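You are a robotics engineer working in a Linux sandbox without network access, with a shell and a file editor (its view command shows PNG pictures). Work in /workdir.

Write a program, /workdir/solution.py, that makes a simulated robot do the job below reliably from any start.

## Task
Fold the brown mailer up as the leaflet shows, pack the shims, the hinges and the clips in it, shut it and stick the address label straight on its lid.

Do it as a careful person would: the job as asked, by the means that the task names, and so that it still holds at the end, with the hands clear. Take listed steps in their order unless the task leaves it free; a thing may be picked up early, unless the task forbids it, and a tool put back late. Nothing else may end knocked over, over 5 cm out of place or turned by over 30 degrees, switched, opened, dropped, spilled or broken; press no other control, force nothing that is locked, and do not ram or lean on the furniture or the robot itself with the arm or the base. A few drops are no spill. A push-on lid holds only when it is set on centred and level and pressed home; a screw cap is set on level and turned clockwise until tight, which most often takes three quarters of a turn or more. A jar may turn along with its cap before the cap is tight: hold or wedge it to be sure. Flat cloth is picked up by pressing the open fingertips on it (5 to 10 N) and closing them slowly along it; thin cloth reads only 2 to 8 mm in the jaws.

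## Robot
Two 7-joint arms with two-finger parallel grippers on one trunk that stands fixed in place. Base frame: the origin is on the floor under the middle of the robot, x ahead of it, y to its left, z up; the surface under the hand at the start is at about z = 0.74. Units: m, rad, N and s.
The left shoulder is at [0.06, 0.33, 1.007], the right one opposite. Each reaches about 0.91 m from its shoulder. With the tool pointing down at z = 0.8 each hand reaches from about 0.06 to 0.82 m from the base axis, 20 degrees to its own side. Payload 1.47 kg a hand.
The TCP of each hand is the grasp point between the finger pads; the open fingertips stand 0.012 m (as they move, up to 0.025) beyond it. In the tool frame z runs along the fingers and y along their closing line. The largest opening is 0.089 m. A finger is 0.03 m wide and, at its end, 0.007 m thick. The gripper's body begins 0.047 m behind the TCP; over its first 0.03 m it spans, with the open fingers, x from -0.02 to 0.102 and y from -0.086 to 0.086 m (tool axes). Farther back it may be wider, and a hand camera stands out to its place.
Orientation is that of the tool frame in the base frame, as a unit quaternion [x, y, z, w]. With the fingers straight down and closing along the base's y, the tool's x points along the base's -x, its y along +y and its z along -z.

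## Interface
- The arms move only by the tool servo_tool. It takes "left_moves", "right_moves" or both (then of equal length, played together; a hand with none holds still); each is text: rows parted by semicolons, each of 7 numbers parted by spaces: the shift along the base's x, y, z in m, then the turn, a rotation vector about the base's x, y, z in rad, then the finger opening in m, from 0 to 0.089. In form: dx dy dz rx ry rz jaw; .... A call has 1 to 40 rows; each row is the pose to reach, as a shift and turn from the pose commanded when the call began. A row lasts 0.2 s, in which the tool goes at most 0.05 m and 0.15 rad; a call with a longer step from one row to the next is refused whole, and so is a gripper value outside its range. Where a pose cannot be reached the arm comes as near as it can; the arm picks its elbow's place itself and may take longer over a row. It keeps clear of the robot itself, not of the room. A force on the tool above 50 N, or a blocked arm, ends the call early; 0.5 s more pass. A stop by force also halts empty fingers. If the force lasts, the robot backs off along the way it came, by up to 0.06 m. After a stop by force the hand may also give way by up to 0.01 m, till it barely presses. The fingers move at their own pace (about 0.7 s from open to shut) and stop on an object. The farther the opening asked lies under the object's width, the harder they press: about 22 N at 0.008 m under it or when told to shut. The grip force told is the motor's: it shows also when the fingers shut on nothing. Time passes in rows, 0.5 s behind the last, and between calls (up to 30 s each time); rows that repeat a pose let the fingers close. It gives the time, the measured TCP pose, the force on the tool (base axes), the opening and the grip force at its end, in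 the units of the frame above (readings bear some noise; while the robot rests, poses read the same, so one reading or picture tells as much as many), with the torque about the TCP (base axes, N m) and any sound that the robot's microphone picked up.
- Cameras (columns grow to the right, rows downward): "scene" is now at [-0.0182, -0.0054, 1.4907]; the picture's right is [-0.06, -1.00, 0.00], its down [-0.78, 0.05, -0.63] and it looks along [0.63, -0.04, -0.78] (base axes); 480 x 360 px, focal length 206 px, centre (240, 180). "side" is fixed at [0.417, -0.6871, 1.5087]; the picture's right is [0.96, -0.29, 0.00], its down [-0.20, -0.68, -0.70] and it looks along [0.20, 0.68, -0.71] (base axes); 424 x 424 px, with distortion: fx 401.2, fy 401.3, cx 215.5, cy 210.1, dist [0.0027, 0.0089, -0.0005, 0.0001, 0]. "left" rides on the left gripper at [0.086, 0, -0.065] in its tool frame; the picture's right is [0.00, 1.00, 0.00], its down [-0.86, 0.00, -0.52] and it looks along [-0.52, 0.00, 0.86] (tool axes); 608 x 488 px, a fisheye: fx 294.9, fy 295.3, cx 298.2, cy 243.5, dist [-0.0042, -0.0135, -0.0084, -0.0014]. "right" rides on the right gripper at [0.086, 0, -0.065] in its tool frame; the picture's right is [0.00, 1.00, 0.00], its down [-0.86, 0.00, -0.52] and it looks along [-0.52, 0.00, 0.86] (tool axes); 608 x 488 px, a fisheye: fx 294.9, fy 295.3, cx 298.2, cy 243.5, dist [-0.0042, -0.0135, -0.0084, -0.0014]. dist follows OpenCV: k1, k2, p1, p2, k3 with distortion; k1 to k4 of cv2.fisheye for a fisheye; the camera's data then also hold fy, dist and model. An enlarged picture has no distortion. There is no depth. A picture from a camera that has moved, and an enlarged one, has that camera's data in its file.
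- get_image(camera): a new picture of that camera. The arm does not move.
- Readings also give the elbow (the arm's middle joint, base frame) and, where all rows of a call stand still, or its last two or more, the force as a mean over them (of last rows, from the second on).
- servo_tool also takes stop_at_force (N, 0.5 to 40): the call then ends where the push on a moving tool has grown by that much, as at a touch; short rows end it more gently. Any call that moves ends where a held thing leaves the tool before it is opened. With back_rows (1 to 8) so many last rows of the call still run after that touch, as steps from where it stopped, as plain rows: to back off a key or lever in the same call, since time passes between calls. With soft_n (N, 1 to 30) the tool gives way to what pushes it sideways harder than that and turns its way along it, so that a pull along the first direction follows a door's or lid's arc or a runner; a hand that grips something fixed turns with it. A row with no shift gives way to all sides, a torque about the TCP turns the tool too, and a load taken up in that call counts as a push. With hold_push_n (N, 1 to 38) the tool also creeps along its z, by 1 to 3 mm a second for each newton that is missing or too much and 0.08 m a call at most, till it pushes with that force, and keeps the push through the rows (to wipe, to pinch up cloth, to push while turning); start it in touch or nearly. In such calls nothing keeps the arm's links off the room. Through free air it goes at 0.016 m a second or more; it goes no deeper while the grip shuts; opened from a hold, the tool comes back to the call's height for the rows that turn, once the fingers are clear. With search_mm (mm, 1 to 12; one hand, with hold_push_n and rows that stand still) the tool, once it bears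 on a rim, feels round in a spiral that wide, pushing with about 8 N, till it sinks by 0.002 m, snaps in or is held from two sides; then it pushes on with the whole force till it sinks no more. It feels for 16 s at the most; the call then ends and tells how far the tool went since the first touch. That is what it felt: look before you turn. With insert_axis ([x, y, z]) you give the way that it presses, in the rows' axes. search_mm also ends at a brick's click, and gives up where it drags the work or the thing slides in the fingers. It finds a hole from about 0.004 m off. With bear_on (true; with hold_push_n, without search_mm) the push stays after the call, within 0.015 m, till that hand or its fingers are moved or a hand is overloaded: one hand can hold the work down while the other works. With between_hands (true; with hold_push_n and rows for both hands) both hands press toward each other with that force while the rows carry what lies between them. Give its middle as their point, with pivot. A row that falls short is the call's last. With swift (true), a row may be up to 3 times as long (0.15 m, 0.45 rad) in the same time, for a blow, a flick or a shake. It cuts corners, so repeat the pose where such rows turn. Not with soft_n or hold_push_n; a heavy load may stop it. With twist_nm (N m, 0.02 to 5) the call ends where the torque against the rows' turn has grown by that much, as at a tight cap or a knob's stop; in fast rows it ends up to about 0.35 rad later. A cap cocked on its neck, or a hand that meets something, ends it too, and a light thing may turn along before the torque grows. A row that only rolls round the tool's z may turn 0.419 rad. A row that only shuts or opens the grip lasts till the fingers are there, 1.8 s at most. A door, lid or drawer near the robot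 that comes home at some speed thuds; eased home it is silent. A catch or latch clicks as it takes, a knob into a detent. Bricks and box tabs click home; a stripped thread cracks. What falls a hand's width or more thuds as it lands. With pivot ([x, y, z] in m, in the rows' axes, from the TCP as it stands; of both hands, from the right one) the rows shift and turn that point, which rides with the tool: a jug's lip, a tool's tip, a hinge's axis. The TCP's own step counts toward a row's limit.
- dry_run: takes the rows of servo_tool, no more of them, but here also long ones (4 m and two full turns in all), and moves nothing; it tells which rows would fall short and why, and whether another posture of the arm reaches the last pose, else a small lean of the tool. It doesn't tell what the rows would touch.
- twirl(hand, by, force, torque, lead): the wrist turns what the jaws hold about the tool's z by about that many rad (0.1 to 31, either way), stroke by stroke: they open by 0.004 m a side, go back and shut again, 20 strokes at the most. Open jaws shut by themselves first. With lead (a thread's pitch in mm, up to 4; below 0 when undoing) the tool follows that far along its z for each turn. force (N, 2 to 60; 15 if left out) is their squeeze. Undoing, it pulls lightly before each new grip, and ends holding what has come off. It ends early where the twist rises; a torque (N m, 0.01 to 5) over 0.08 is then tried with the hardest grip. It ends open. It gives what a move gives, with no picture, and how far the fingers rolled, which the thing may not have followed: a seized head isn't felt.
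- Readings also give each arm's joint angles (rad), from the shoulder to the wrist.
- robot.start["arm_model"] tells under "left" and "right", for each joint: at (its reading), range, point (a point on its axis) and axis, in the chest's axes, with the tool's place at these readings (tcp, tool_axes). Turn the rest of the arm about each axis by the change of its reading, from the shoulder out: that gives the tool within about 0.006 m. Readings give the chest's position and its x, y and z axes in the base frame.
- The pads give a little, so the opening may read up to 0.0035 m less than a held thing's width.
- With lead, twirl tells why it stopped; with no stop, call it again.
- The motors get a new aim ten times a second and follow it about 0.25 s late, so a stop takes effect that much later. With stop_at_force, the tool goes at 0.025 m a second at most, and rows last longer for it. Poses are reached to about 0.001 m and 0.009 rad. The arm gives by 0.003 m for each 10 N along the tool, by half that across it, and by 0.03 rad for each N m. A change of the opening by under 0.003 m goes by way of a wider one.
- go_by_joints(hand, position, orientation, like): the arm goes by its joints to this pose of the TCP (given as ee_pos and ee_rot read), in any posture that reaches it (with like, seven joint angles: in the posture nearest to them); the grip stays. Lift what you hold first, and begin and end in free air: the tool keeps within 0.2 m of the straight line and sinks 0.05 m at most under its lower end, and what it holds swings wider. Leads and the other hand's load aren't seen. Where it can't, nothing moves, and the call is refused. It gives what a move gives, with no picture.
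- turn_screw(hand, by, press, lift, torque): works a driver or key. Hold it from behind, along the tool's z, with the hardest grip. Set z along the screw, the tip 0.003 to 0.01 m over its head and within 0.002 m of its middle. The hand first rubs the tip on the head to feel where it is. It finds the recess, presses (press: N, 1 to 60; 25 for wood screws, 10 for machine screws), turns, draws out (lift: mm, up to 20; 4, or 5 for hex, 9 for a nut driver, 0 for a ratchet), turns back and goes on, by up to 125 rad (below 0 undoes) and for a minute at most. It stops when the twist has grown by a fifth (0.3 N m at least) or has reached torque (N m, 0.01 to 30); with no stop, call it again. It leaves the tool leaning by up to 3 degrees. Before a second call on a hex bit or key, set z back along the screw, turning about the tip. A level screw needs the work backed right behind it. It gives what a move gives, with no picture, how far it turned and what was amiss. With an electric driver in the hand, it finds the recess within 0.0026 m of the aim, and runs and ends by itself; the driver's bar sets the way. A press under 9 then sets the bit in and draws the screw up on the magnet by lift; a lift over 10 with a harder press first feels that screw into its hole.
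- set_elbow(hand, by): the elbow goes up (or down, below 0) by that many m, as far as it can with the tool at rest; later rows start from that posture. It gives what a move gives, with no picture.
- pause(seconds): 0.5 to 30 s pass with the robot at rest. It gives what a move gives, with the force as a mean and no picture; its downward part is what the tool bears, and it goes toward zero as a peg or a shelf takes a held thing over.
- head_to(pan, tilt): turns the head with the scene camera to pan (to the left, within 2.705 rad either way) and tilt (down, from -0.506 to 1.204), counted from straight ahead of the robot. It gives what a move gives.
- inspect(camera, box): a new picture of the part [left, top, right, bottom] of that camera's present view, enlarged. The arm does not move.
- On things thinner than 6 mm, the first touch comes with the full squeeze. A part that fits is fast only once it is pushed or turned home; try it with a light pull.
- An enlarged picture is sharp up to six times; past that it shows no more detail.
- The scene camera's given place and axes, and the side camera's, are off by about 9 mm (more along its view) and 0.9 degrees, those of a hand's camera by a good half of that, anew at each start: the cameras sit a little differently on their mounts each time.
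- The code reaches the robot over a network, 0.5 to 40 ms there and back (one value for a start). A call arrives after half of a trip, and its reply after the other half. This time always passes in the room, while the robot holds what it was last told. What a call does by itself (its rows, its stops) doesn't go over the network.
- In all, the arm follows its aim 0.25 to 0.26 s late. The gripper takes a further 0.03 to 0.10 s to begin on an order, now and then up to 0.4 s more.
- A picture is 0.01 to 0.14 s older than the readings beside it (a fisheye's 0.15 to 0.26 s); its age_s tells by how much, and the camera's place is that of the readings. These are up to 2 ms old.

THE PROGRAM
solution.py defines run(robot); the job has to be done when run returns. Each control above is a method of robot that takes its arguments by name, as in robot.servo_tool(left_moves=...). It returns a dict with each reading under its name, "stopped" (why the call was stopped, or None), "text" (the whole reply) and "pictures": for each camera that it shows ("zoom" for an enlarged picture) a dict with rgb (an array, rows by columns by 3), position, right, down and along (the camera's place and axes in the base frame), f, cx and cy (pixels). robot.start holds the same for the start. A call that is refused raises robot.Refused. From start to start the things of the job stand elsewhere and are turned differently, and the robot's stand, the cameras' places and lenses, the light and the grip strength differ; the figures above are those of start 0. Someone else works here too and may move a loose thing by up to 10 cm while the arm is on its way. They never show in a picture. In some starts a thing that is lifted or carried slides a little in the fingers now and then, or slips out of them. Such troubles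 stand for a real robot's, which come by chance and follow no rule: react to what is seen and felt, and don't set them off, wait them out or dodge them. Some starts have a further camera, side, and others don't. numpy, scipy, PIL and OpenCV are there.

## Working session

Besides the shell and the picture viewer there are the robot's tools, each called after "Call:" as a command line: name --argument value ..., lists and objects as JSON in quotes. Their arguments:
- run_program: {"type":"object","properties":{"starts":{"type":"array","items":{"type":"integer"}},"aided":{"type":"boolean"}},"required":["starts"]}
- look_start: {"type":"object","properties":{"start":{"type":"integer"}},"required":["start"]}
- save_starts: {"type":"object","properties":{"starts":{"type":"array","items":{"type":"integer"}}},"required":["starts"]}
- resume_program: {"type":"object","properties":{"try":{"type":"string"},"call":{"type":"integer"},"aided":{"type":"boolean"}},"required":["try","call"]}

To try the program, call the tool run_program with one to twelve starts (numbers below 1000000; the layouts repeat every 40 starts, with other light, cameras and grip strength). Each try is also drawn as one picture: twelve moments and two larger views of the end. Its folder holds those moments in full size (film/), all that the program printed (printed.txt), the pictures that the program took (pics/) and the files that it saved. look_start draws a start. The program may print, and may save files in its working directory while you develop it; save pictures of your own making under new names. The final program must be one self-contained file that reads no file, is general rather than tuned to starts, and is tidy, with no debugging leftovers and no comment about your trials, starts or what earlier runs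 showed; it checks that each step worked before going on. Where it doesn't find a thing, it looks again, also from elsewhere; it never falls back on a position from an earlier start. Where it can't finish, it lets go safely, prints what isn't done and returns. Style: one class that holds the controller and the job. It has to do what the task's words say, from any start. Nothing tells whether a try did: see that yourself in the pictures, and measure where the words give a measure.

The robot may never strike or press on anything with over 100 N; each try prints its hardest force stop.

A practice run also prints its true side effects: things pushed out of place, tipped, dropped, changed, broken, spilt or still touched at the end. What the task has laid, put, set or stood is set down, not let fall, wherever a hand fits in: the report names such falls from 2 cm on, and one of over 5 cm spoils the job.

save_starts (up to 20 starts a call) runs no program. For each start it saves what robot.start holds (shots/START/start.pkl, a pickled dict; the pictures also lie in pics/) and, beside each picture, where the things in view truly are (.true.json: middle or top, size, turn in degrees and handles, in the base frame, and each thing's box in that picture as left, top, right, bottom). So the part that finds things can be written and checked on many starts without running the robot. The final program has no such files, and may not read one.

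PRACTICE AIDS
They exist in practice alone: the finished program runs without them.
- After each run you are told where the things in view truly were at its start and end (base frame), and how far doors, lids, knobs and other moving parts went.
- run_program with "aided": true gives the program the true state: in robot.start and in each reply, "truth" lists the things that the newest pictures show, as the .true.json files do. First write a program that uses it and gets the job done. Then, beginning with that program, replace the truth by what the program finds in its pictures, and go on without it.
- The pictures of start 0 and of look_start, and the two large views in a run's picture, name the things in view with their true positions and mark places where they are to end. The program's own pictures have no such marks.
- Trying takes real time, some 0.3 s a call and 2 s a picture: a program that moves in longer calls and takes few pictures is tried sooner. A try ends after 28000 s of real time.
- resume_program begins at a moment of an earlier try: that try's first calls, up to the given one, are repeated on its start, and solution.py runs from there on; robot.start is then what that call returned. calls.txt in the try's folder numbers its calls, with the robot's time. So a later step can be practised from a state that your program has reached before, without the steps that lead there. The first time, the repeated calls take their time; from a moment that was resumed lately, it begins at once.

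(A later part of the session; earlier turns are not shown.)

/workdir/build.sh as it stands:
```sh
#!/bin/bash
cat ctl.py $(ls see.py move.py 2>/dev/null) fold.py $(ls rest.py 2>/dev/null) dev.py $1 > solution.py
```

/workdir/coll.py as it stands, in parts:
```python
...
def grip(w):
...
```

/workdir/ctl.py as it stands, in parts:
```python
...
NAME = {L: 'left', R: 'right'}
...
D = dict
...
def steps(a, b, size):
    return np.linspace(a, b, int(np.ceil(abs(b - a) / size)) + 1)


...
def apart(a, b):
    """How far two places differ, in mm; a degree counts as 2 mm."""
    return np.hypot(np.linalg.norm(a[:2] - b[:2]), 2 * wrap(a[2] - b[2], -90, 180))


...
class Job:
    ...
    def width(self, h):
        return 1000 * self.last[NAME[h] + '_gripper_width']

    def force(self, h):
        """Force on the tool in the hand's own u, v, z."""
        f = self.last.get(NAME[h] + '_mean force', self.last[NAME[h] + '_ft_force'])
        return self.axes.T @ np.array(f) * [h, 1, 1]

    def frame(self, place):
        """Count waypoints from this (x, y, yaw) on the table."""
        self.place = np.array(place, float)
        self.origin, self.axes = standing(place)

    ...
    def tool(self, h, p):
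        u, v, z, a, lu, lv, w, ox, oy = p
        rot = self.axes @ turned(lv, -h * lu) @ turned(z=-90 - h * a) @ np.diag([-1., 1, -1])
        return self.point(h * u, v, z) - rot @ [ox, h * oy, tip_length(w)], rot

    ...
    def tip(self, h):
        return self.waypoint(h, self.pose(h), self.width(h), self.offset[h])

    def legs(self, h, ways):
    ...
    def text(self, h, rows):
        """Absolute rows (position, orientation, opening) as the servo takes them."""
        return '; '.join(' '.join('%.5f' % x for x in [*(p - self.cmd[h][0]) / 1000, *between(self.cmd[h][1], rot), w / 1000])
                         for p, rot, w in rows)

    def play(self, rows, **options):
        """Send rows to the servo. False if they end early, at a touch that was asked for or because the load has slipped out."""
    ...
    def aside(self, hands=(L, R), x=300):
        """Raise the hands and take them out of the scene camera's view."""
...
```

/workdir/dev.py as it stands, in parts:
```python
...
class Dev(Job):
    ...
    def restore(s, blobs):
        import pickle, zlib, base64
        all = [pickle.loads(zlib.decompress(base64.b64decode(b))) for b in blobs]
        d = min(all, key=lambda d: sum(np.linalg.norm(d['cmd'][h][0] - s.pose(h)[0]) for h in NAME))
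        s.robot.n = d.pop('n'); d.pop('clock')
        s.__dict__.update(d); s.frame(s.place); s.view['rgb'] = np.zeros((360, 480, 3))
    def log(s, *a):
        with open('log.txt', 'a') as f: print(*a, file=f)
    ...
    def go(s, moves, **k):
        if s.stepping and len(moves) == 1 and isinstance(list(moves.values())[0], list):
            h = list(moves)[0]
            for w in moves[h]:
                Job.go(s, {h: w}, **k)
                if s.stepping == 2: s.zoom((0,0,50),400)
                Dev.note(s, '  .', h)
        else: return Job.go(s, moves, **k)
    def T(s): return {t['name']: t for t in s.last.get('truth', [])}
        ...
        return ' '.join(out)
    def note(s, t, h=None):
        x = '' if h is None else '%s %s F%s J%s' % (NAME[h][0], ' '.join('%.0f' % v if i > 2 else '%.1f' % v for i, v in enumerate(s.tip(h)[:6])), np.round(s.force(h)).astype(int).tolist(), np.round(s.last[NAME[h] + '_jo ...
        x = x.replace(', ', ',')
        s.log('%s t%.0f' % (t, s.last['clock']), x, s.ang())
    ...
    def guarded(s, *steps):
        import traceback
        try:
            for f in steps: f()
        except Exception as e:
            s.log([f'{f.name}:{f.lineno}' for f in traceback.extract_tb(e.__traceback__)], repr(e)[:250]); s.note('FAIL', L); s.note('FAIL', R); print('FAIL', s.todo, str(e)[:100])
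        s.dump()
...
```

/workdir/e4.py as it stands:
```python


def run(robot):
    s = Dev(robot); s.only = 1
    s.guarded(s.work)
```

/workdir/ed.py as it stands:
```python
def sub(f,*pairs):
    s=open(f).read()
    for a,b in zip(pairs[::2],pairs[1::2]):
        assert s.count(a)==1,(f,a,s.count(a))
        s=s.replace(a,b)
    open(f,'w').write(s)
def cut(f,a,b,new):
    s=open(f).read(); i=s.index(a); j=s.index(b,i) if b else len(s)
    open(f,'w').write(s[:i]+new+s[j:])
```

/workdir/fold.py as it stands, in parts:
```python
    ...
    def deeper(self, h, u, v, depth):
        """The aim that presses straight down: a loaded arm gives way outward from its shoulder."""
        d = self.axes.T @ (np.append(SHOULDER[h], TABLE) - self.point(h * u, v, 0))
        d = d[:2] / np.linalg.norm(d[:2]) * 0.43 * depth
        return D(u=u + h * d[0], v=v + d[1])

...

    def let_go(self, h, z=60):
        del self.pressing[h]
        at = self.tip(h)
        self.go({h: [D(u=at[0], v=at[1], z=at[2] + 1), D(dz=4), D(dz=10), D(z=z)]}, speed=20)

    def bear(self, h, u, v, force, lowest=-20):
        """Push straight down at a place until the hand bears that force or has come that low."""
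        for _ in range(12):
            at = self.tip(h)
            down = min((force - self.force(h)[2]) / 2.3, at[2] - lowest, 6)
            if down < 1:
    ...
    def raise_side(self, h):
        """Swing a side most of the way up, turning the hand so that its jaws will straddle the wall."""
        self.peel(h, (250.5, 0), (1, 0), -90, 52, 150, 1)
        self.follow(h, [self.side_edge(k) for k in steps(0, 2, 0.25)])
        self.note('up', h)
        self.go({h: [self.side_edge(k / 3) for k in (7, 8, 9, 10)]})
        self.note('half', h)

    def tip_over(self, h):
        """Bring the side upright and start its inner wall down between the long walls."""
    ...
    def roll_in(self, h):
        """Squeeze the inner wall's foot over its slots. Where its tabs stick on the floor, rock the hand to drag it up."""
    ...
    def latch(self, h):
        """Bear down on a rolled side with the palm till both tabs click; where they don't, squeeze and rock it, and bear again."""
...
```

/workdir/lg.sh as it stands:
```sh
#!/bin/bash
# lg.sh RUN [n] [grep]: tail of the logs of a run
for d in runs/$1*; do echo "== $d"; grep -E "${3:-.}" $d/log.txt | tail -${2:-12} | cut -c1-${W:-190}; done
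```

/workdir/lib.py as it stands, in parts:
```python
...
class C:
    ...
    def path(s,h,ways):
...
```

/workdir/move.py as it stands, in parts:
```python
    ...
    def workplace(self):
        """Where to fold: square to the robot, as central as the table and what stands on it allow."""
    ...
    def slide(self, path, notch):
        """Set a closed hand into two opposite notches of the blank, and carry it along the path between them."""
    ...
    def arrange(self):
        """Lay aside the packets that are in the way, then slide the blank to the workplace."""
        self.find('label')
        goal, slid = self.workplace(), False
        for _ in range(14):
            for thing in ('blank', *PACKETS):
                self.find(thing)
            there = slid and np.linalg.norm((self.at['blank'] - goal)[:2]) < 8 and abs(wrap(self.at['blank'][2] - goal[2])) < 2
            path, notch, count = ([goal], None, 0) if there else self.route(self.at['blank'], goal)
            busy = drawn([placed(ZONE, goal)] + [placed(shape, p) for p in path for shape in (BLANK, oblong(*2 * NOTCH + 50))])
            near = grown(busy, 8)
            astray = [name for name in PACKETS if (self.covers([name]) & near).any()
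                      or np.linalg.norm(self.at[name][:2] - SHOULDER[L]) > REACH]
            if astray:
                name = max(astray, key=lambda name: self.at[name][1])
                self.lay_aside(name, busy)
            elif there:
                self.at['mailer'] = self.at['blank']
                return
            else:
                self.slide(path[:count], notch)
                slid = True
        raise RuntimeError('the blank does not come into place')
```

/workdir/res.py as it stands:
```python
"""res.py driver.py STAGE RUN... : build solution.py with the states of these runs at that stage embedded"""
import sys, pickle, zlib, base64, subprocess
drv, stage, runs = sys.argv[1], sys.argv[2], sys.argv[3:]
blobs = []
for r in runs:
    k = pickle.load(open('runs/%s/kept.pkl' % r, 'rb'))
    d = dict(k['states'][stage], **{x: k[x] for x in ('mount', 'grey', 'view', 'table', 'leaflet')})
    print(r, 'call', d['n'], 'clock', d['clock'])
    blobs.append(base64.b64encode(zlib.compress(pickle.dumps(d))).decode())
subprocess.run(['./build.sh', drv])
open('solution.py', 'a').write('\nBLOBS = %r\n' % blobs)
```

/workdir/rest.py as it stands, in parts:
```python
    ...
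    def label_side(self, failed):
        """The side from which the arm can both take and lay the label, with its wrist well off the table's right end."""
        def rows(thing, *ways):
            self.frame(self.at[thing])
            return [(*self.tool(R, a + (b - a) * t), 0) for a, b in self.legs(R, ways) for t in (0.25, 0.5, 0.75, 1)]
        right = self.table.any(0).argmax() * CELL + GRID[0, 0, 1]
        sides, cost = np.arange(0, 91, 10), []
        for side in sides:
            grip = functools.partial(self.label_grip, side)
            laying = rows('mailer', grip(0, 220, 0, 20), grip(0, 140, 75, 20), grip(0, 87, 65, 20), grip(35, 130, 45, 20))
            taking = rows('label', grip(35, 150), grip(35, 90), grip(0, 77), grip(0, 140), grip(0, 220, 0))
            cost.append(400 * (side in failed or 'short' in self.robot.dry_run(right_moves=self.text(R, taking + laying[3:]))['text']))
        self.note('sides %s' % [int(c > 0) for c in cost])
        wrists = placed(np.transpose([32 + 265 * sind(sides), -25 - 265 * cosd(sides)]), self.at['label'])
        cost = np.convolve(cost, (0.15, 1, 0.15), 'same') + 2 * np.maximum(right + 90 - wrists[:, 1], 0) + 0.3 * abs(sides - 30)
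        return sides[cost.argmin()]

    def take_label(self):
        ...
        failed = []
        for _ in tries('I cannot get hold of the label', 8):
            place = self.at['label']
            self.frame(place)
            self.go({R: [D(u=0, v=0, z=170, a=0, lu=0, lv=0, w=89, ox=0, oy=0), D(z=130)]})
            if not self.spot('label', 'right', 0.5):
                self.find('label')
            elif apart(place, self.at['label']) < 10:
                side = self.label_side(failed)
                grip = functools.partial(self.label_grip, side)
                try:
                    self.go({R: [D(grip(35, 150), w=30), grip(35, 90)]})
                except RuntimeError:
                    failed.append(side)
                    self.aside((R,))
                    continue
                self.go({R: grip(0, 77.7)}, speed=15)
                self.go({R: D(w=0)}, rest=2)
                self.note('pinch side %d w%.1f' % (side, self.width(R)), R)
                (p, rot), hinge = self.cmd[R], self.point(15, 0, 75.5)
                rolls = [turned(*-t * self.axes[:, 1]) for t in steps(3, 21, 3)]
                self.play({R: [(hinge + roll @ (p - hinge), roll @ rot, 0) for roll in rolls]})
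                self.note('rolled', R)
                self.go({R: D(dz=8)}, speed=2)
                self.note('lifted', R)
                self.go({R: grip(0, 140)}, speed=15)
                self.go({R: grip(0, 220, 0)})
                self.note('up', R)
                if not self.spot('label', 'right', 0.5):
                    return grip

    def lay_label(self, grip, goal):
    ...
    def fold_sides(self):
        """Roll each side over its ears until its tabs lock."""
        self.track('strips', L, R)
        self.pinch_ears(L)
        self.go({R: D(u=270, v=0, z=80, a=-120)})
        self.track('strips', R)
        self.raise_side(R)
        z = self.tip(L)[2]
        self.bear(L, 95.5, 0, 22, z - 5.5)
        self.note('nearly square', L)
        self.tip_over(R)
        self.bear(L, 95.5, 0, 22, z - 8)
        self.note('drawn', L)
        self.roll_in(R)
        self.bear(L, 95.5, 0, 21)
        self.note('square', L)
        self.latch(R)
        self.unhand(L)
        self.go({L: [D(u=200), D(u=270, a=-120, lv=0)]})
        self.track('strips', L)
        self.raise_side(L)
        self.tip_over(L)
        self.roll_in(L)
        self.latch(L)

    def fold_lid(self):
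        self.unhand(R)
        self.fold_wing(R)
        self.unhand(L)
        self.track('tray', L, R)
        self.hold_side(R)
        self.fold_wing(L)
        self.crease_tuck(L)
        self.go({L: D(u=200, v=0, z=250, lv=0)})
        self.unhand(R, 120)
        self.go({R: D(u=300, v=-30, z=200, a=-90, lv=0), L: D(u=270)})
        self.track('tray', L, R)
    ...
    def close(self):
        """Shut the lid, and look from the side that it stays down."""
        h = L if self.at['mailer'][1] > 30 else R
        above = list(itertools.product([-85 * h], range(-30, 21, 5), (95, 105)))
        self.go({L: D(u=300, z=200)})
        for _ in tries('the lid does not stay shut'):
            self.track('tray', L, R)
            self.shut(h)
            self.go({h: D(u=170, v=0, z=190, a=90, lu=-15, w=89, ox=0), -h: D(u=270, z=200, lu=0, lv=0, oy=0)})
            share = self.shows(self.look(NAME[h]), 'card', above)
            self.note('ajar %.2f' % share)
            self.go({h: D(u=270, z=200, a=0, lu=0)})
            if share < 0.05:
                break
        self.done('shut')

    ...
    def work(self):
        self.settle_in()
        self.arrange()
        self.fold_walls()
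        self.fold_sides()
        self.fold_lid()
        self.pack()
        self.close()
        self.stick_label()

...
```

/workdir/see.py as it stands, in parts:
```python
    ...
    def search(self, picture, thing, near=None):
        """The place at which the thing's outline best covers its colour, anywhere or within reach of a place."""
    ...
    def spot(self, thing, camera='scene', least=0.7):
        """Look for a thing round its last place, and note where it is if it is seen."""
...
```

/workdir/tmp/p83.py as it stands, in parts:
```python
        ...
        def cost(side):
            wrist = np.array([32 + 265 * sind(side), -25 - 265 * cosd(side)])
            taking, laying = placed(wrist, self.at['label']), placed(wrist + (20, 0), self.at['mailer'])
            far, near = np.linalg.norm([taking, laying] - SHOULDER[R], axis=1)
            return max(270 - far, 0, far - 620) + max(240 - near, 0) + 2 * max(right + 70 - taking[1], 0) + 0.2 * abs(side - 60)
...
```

```bash
cd /workdir && python3 - <<'EOF'
import glob, re
for f in sorted(glob.glob('runs/09[06]_*/log.txt') + glob.glob('runs/087_*/log.txt')):
    L = open(f).read().split('\n'); out = []
    for side in 'rl':
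        S = side.upper(); o = ''
        for l in L:
            m = re.match(r'(squeezed|palm) w([\d.]+) (c\d )?t\d+ %s (\S+) (\S+) (\S+) -180.* F\[(.*?)\]' % side, l)
            if not m: continue
            to = re.search(S + r'to=(\d+)', l); to = to.group(1) if to else '90'
            if m.group(1) == 'squeezed': o += 'w%s/%s ' % (m.group(2), to)
            elif m.group(3) != 'c0 ': o += 'click@%s' % m.group(7); break
            elif len(o) < 30: o += to + ','
        out.append('%-36s' % o)
    print(f[5:16], *out)
EOF
grep -n "^## " runs/096_start69/log.txt | tail -3;  awk '/^## raise_front/,/^## fold_back_earr/' runs/096_start64/log.txt | sed -E 's/ J\[[^]]*\]//' | cut -c1-120; grep -n "def peel" -A62 fold.py
```

```text
087_start42 w9.2/69 69,69,70,70,71,73,click@-2,2,18 w9.3/70 click@-1,2,8                
087_start43 w9.3/70 75,click@-2,2,17             w9.5/70 click@0,-1,10               
087_start44 w9.5/70 click@-4,1,10                w9.5/71 click@-5,1,8                
087_start47 w9.3/69 69,70,70,71,click@-2,4,35    w9.8/70 click@1,1,10                
087_start49 w9.2/70 78,click@0,2,19              w9.3/71 click@1,2,10                
087_start55 w9.3/70 70,75,80,click@-1,1,30       w8.9/70 click@0,1,10                
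087_start61 w9.5/70 79,click@-3,1,18             w9.0/71 click@-2,1,10               
087_start66                                                                          
087_start75 w9.0/69 69,69,70,70,                 w9.0/71 click@0,2,9                 
087_start78 w9.0/70 78,click@-2,3,20             w9.5/71 click@-1,3,10               
090_start43 w9.7/70 74,click@-2,2,16             w9.4/70 click@1,-2,11               
090_start48 w9.8/71 73,click@-5,3,16             w9.2/71 click@-2,-1,10              
090_start49 w9.6/70 76,click@-2,2,17             w9.3/70 click@-1,1,11               
090_start50 w9.5/70 79,click@-2,2,19             w9.4/71 72,76,click@-1,5,24         
090_start51 w9.5/69 69,70,70,71,click@-4,4,31    w9.1/71 click@0,0,12                
090_start54 w9.2/70 76,click@-1,2,20             w9.0/71 76,click@-2,2,21            
090_start61 w9.2/71 click@-2,0,12                w9.9/70 click@-2,1,10               
090_start66 w9.4/71 78,click@-1,1,19             w9.3/72 click@-4,2,8                
090_start75 w9.1/69 70,click@-4,2,20             w9.3/70 click@-2,1,8                
090_start78 w9.0/70 77,click@-1,3,21             w9.0/71 click@0,0,13                
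096_start58 w9.2/70 72,click@-2,3,17             w9.2/70 click@0,1,10                
096_start59 w9.1/70 73,click@-3,3,17             w9.0/73 click@-1,2,10               
096_start60 70,70,70,71,click@-3,5,34            w9.5/70 click@-1,1,11               
096_start63 w9.0/71 73,click@-5,3,19             w9.2/71 click@-4,0,12               
096_start64 w9.7/69 70,70,70,70,71,click@-5,6,30 w9.1/68 click@-2,3,8                
096_start65 w9.1/69 69,69,69,69,70,70,69,69,                                         
096_start67 w9.5/71 76,click@-2,2,18             w9.3/70 click@-2,1,11               
096_start68 w9.3/71 72,79,click@2,-1,26          w9.3/70 click@-1,-1,13              
096_start69 w9.5/69 69,69,70,70,70,70,69,69,                                         
096_start70 w9.3/71 74,click@-1,4,16             w9.4/70 click@-2,1,12               
096_start74 w9.5/71 72,73,75,click@-2,3,27       w9.4/71 76,click@-1,0,22            
096_start88 w9.1/70 71,click@0,-1,16             w9.8/71 click@-3,-3,11              
79:## fold_front_earr call 183
85:## fold_sides call 190
90:## raise_sider call 200
## raise_frontl call 133
   ! [] stopped in row 20 (right hand): the held thing left the tool; the comm 
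press t194 r 211.0 -0.5 4.6 91 -14 2 F[1,-7,28] b(-1,24 y-2 t0) F=12 RBE=-10 B=64
hard t200 l -59.6 -6.9 13.9 -180 0 -0 F[0,0,-1] b(-1,24 y-2 t0) F=12 B=64 RBE=-10 LBE=86
   see strips 0.74 [547, 2, -90] err -0.2 0.1 0.2
moved 24.1 t208  b(0,0 y-0 t0) RBE=-10 F=12
   see strips 1.00 [548, 2, -89] err -0.0 -0.4 -0.2
press t220 r 210.9 -1.4 5.8 90 -15 0 F[4,-7,27] b(-0,0 y0 t0) RBE=-10 B=64
## raise_frontl call 153
hard t228 l -64.5 -9.9 26.7 -180 -0 1 F[3,-7,18] b(1,22 y-4 t0) RFE=-5 F=140 RBE=-6 B=64 LBE=86
   see strips 0.82 [570, 1, -93] err -0.1 0.4 -0.1
moved 23.4 t235  b(0,0 y0 t0) RBE=-6 F=71
   ! [] stopped in row 4 (right hand): the held thing left the tool; the comma 
   see strips 1.00 [569, 1, -94] err -0.4 0.0 0.6
press t248 r 211.6 0.1 5.7 90 -14 0 F[5,-6,26] b(0,0 y-1 t0) RBE=-6 F=71 B=64
## raise_frontl call 170
hard t256 l -63.8 -7.4 34.7 -180 -0 1 F[7,-12,29] b(-0,1 y-1 t0) RFE=-14 F=146 RBE=-6 B=64 LBE=86
hard t257 l -63.5 -6.3 32.7 -180 -0 2 F[5,-8,30] b(-0,1 y-1 t0) RFE=-22 F=148 RBE=-6 B=64 LBE=86
hard t258 l -63.7 -4.9 30.9 -180 -1 2 F[3,-6,30] b(-0,1 y-1 t0) RFE=-29 F=150 RBE=-6 B=64 LBE=86
   see strips 0.85 [570, 1, -94] err 0.6 0.7 0.3
moved 2.2 t266  b(1,-1 y-0 t0) RFE=-12 RBE=-6 LFE=-12
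## fold_front_earl call 179
ear t271 l 44.0 -31.9 11.4 -180 -18 -5 F[1,2,-1] b(-0,1 y-0 t0) LFE=172 F=75 LBE=86 B=64 RFE=-12 RBE=-6
ear rest t273  b(-0,1 y-0 t0) RFE=-12 RBE=-6 LBE=86
   see strips 0.83 [572, 2, -94] err 0.8 0.6 -0.0
moved 2.4 t276  b(1,-1 y0 t0) RFE=-12 RBE=-6
   ! [] stopped in row 4 (right hand): the held thing left the tool; the comma 
   see strips 1.00 [572, 3, -94] err 0.2 -0.2 -0.3
press t290 l 209.2 -0.8 6.0 -90 -15 0 F[0,-4,26] b(-0,-0 y0 t0) LBE=86 RFE=-12
## fold_back_earr call 196
41:    def peel(self, h, edge, out, a, w, length, bias):
42-        """Lift a free edge off the table. One finger bears on the edge and raises it by friction,
43-        while the hand rolls and turns the other finger in below it."""
44-        edge, out = np.array(edge, float), np.array(out, float)
45-        face = -15 * np.sign(out @ [sind(a), cosd(a)])
46-        across = -np.array([cosd(a), -sind(a)]) * np.sign(-face)
47-        half, lift = w / 2 + 3.3, 12
48-        start = edge - across * half + 4 * out
49-        roll = -across * np.degrees(np.arcsin((lift - 2.5) / (2 * half + 3)))
50-        path = [D(u=bias * out[0], v=bias * out[1], z=0)]
51-        for z in (0, 0, 0, 2, 4, 7, lift):
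52-            back, lean = -out * z * z / 2 / length, roll * max(0, z - 2.5) / (lift - 2.5)
53-            path.append(D(u=back[0], v=back[1], z=z, lu=lean[0], lv=lean[1]))
54-        for _ in tries('an edge of the card does not lift', 5):
55-            self.go({h: [D(u=start[0], v=start[1], z=40, a=a + 4.5, lu=0, lv=0, w=w, ox=face, oy=-np.sign(face) * half), D(z=3)]})
56-            self.go({h: D(z=0.1)}, speed=1.5)
57-            for step in (2, *[1.1] * 8):
58-                self.go({h: D(du=-step * out[0], dv=-step * out[1], z=0.1)}, speed=1.5)
59-                if self.force(h) @ (*out, -0.55 * (self.force(h)[2] > 0)) > 2.2:
60-                    break
61-            self.note('touch', h)
62-            self.follow(h, path, turn=5, rest=2)
63-            self.note('lift %.1f' % (self.force(h)[:2] @ out), h)
64-            if self.force(h)[:2] @ out > 1.2:
65-                self.go({h: D(da=-5.5)})
66-                return roll
67-            self.go({h: D(du=10 * out[0], dv=10 * out[1], dz=5)})
68-
69-    # ------------------------------------------------------------ folding
70-
71-    def crease_first(self, h):
72-        """With the back wall held flat, swing the front edge up: both long creases take a set."""
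73-        self.go({-h: D(u=0, v=108, z=45, a=0, lu=0, lv=0, w=89, ox=0, oy=0), h: D(u=0, v=-150, z=60, a=-175, lu=0, lv=0, w=36, ox=0, oy=0)})
74-        self.press(-h, u=0, v=108, a=0)
75-        floor = list(itertools.product(range(0, 81, 10), (-40, -25, -10), [3]))
76-        for _ in tries('the front edge does not lift', 5):
77-            roll = self.peel(h, (0, -127.3), (0, -1), -180, 36, 183, 2.5)
78-            path = []
79-            for back in steps(3, 54, 4):
80-                both = back + np.interp(back, [3, 10, 25, 45, 66], [1, 8, 20, 32, 40])
81-                path.append(D(v=np.interp(back, [3, 15], [0, 1.5]) - 111 * cosd(back) - 72 * cosd(both),
82-                              z=111 * sind(back) + 72 * sind(both),
83-                              lu=np.interp(back, [3, 40], [roll[0], -25]), lv=np.interp(back, [20, 54], [0, 14])))
84-            self.follow(h, path)
85-            flat = self.shows(self.look('scene', self.place, 460), 'card', floor)
86-            self.note('swung %.2f' % flat, h)
87-            self.go({h: [D(dv=-60, dz=-10), D(v=-155, z=110, lu=0, lv=0)]})
88-            if flat < 0.3:
89-                break
90-        self.go({h: [D(u=160, v=-130, z=130, a=-150), D(u=230, v=-20, a=-120)]})
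91-        self.let_go(-h, 100)
92-
93-    def crease_hard(self, h, u, sign, reach):
94-        """Press a wall that lies folded to 138 degrees further down, so that it will stand upright."""
95-        at = lambda t: (sign * (55.5 + 65 * cosd(t) + 1.5 * sind(t)) + reach, 1.5 + 65 * sind(t) - 1.5 * cosd(t))
96-        aim = lambda t, depth: D(self.deeper(h, u, at(t)[0], depth), z=at(t)[1] - depth)
97-        depth = 15
98-        self.go({h: [aim(142, 5), aim(148, 11), aim(156, depth)]}, speed=7)
99-        for _ in range(4):
100-            self.note('hard', h)
101-            missing = self.tip(h)[2] - at(155)[1]
102-            if missing < 1 or self.force(h)[2] > 34.5:
103-                break
```

```bash
cd /workdir && cat > tmp/p93.py <<'EOF'
import sys; sys.path.insert(0, '.')
from ed import *
sub('move.py', "        goal, slid = self.workplace(), False\n", "        goal, slid = self.workplace(), False\n        self.at['workplace'] = goal\n")
sub('rest.py',
"""        self.roll_in(L)
        self.latch(L)
""", """        self.roll_in(L)
        self.latch(L)

    def carry_back(self):
        \"\"\"With a side in each hand, undo the shift that the folding has given the mailer.\"\"\"
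        grips, rows = {h: self.tip(h) + 2 * np.eye(9)[2] for h in NAME}, {h: [] for h in NAME}
        goal = self.at['mailer'] = self.at['workplace']
        for place in np.linspace(self.place, goal, int(apart(self.place, goal) / 10) + 2):
            self.frame(place)
            for h in NAME:
                rows[h].append((*self.tool(h, grips[h]), 0))
        self.play(rows)
        self.note('carried', L)
""",
"        self.fold_sides()\n", "        self.fold_sides()\n        self.carry_back()\n",
"""            self.go({h: D(u=170, v=0, z=190, a=90, lu=-15, w=89, ox=0), -h: D(u=270, z=200, lu=0, lv=0, oy=0)})
""", """            self.aside((-h,))
            self.frame(self.at['mailer'])
            self.go({h: D(u=170, v=0, z=190, a=90, lu=-15, w=89, ox=0)})
""",
"""        def rows(thing, *ways):
            self.frame(self.at[thing])
            return [(*self.tool(R, a + (b - a) * t), 0) for a, b in self.legs(R, ways) for t in (0.25, 0.5, 0.75, 1)]
""", """        def reaches(thing, *ways):
            self.frame(self.at[thing])
            rows = [(*self.tool(R, a + (b - a) * t), 0) for a, b in self.legs(R, ways) for t in steps(0, 1, 0.15)[1:]]
            return 'short' not in self.robot.dry_run(right_moves=self.text(R, rows))['text']
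""")
cut('rest.py', "            laying = rows('mailer'", "        self.note('sides",
"""            fine = (side not in failed
                    and reaches('mailer', grip(0, 220, 0, 20), grip(0, 140, 75, 20), grip(0, 87, 65, 20), grip(35, 230, 20, 20))
                    and reaches('label', grip(35, 150), grip(35, 90), grip(0, 77), grip(0, 140), grip(0, 250, 0)))
            cost.append(400 * (not fine))
""")
sub('rest.py',
"""                side = self.label_side(failed)
""", """                side = self.label_side(failed)
                self.frame(self.at['label'])
""",
"""                self.go({R: grip(0, 220, 0)})
                self.note('up', R)
                if not self.spot('label', 'right', 0.5):
                    return grip
""", """                self.go({R: grip(0, 250, 0)})
                self.note('up', R)
                taken = not self.spot('label', 'right', 0.5)
                self.aside((R,))
                if taken:
                    return grip
""")
sub('dev.py', "    def note(s, t, h=None):\n", "    def walls(s): return ' '.join('%s%.1f' % (k[0].upper(), s.T().get('brown mailer %s wall' % k, {}).get('now', 0)) for k in ('front', 'back'))\n    def note(s, t, h=None):\n        if t[:4] in ('palm', 'squa', 'draw', 'sque', 'T re'): t += ' ' + s.walls()\n")
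EOF
python3 tmp/p93.py && cat > e9.py <<'EOF'

def run(robot):
    s = Dev(robot); s.only = 1; s.restore(BLOBS)
    def palm(h):
        s.clicks = 0
        s.go({h: D(w=7.5, oy=0)}, rest=2)
        u = s.tip(h)[0] + 1
        for depth in (7, 12, 16, 19):
            s.go({h: D(s.deeper(h, u + 0.2 * depth, 0, depth), z=9 - depth)}, speed=4, rest=1)
            s.note('palm w%.1f c%d' % (s.width(h), s.clicks), h)
            u += np.clip(0.4 * s.force(h)[0], -2, 2)
        at = s.tip(h)
        s.go({h: D(u=at[0], v=at[1], z=at[2] + 1)})
        return s.clicks
    def f():
        s.raise_side(R)
        z = s.tip(L)[2]
        s.bear(L, 95.5, 0, 22, z - 5.5)
        s.tip_over(R)
        s.bear(L, 95.5, 0, 22, z - 8)
        s.note('drawn', L)
        s.roll_in(R)
        s.bear(L, 95.5, 0, 21)
        s.note('square', L)
        for k in range(4):
            if palm(R): break
            at = s.tip(L)
            s.go({L: D(u=at[0], v=at[1], z=at[2] + 1.5)}); s.note('T relax', L)
    s.guarded(f)
EOF
python3 res.py e9.py raise_sider 096_start69 096_start65
```

```text
096_start69 call 200 clock 281.9
096_start65 call 197 clock 299.6
```

Call:
resume_program --try "096_start69" --call 200 --aided true

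```text
start 69: the program ran to its end; ended at 321 s after 34 calls; force stops 0; side effects: parcel left front ear is still touched; parcel left back ear is still touched; parcel right side is still touched; parcel right roll is still touched; parcel right inner is still touched; picture: runs/097_start69/film.png
truly, at the start (base frame, m): brown mailer middle [0.442, -0.034, 0.741], turned -101.0 degrees; shims middle [0.419, 0.238, 0.748], turned 65.0 degrees; brown mailer inside top [0.446, -0.035, 0.743], turned -101.0 degrees; hinges middle [0.698, 0.33, 0.748], turned 118.0 degrees; clips middle [0.468, 0.387, 0.748], turned 31.0 degrees; address label middle [0.426, -0.371, 0.815], turned -121.0 degrees; brown mailer right outer wall middle [0.415, -0.166, 0.741], turned to -0.0 degrees (shut 90.0, open 0.0); brown mailer right wall top middle [0.408, -0.204, 0.741], turned to 0.0 degrees (shut 90.0, open 0.0); brown mailer right back ear middle [0.507, -0.169, 0.741], turned to 0.0 degrees (shut 90.0, open 0.0); brown mailer right inner wall middle [0.4, -0.242, 0.741], turned to 0.0 degrees (shut 90.0, open 0.0); brown mailer right front ear middle [0.33, -0.134, 0.741], turned to -0.0 degrees (shut 90.0, open 0.0); brown mailer back wall middle [0.532, -0.052, 0.741], turned to -0.0 degrees (shut 90.0, open 0.0); brown mailer front wall middle [0.352, -0.016, 0.741], turned to -0.0 degrees (shut 90.0, open 0.0); brown mailer right lid wing middle [0.597, -0.181, 0.741], turned to 0.0 degrees (shut 90.0, open 0.0); brown mailer lid middle [0.62, -0.07, 0.741], turned to -0.0 degrees (shut 90.0, open 0.0); label feeder middle [0.468, -0.395, 0.777], turned -121.0 degrees
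truly, at the end (base frame, m): brown mailer middle [0.492, 0.027, 0.742], turned -86.0 degrees; shims middle [0.353, 0.418, 0.748], turned 90.0 degrees; brown mailer inside top [0.496, 0.027, 0.744], turned -86.0 degrees; hinges middle [0.698, 0.33, 0.748], turned 118.0 degrees; clips middle [0.472, 0.413, 0.748], turned 0.0 degrees; address label middle [0.426, -0.371, 0.815], turned -121.0 degrees; brown mailer right outer wall middle [0.498, -0.072, 0.778], turned to 89.7 degrees (shut 90.0, open 0.0); brown mailer right inner wall middle [0.497, -0.065, 0.778], turned to 90.4 degrees (shut 90.0, open 0.0); brown mailer left front ear middle [0.456, 0.119, 0.777], turned to 90.1 degrees (shut 90.0, open 0.0); brown mailer right front ear middle [0.467, -0.07, 0.776], turned to 89.5 degrees (shut 90.0, open 0.0); brown mailer right back ear middle [0.527, -0.067, 0.776], turned to 89.5 degrees (shut 90.0, open 0.0); brown mailer left back ear middle [0.516, 0.123, 0.777], turned to 90.1 degrees (shut 90.0, open 0.0); brown mailer right wall top middle [0.497, -0.069, 0.814], turned to 90.0 degrees (shut 90.0, open 0.0); brown mailer left outer wall middle [0.483, 0.161, 0.744], turned to 0.6 degrees (shut 90.0, open 0.0); brown mailer left wall top middle [0.481, 0.2, 0.744], turned to -0.2 degrees (shut 90.0, open 0.0); brown mailer front wall middle [0.437, 0.023, 0.778], turned to 91.0 degrees (shut 90.0, open 0.0)
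truly, parts that move: brown mailer right outer wall turns from 90 (shut) to 0 (open) degrees: -0 at the start, -0 to 90.3 on the way, 89.7 at the end; brown mailer right wall top turns from 90 (shut) to 0 (open) degrees: 0 at the start, -0.5 to 98.4 on the way, 90 at the end; brown mailer right back ear turns from 90 (shut) to 0 (open) degrees: 0 at the start, -22.7 to 165.3 on the way, 89.5 at the end; brown mailer right inner wall turns from 90 (shut) to 0 (open) degrees: 0 at the start, -0.3 to 110.6 on the way, 90.4 at the end; brown mailer right front ear turns from 90 (shut) to 0 (open) degrees: -0 at the start, -36.6 to 168.9 on the way, 89.5 at the end; brown mailer back wall turns from 90 (shut) to 0 (open) degrees: -0 at the start, -0 to 147.9 on the way, 90.1 at the end; brown mailer front wall turns from 90 (shut) to 0 (open) degrees: -0 at the start, -0 to 152.6 on the way, 91 at the end; brown mailer right lid wing turns from 90 (shut) to 0 (open) degrees: 0 at the start, 0 to 3.5 on the way, 1.4 at the end
```

```bash
cd /workdir; ./lg.sh 097 34 '^(drawn|sq|palm|T|   !)' | sed -E 's/ t[0-9]+ / /; s/ J\[[^]]*\]//; s/ -180 [-0-9]+ [0-9]+//' | cut -c1-130
```

```text
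== runs/097_start69
drawn F0.0 B0.0 l 95.3 -1.3 9.7 F[2,-2,14] b(-2,-3 y-0 t0) Rto=98 Rin=25
squeezed w9.0 F0.0 B0.0 r 96.4 0.2 12.2 F[1,0,0] b(2,-3 y-0 t0) Rin=110 Rto=70
square F0.0 B0.0 l 94.4 -1.6 7.8 F[0,-3,19] b(2,-3 y-0 t0) Rin=111 Rto=70
palm w9.0 c0 F0.0 B0.0 r 96.2 -0.0 9.3 F[2,1,11] b(1,-3 y-0 t0) Rin=111 Rto=69
palm w9.5 c0 F0.0 B0.0 r 96.2 -0.0 8.8 F[-1,4,18] b(1,-3 y-0 t0) Rin=110 Rto=70
palm w9.5 c0 F0.0 B0.0 r 96.1 -0.2 8.8 F[-1,5,24] b(1,-3 y-0 t0) Rin=110 Rto=70
palm w9.5 c0 F0.0 B0.0 r 96.1 -0.3 8.6 F[-1,4,30] b(1,-3 y-0 t0) Rin=110 Rto=70
T relax F0.0 B0.0 l 94.2 -1.3 9.3 F[2,1,1] b(1,-3 y-0 t0) Rin=109 Rto=72
   ! ['heard: click, click']  
palm w9.3 c2 F91.0 B0.0 r 95.2 -0.4 8.0 F[-1,2,11] b(1,-3 y-0 t0) Rin=100 Rto=80
palm w9.5 c2 F91.0 B0.0 r 95.2 -0.3 7.6 F[-1,2,18] b(0,-4 y-0 t0) Rin=99 Rto=81
palm w9.5 c2 F91.0 B0.0 r 95.4 -0.6 7.0 F[-4,5,20] b(0,-4 y-0 t1) Rin=94 Rto=86
palm w9.5 c2 F91.0 B0.0 r 95.4 -0.7 6.5 F[-1,1,29] b(0,-4 y-0 t1)
```

```bash
cd /workdir && cat > tmp/p94.py <<'EOF'
import sys; sys.path.insert(0, '.')
from ed import *
sub('rest.py', """        self.note('square', L)
""", """        self.note('square', L)
        self.ease(L, 1.5)
""")
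sub('fold.py', """    def let_go(self, h, z=60):
        del self.pressing[h]
        at = self.tip(h)
        self.go({h: [D(u=at[0], v=at[1], z=at[2] + 1), D(dz=4), D(dz=10), D(z=z)]}, speed=20)
""", """    def let_go(self, h, z=60):
        del self.pressing[h]
        at = self.tip(h)
        self.go({h: [D(u=at[0], v=at[1], z=at[2] + 1), D(dz=4), D(dz=10), D(z=z)]}, speed=20)

    def ease(self, h, lift):
        \"\"\"Take the push off a hand, without letting it slide.\"\"\"
        u, v, z = self.tip(h)[:3]
        self.go({h: D(u=u, v=v, z=z + lift)})
""")
sub('dev.py', "        if t[:4] in ('palm', 'squa', 'draw', 'sque', 'T re'): t += ' ' + s.walls()\n", "")
EOF
python3 tmp/p94.py && ./build.sh e4.py
```

```text
(no output)
```

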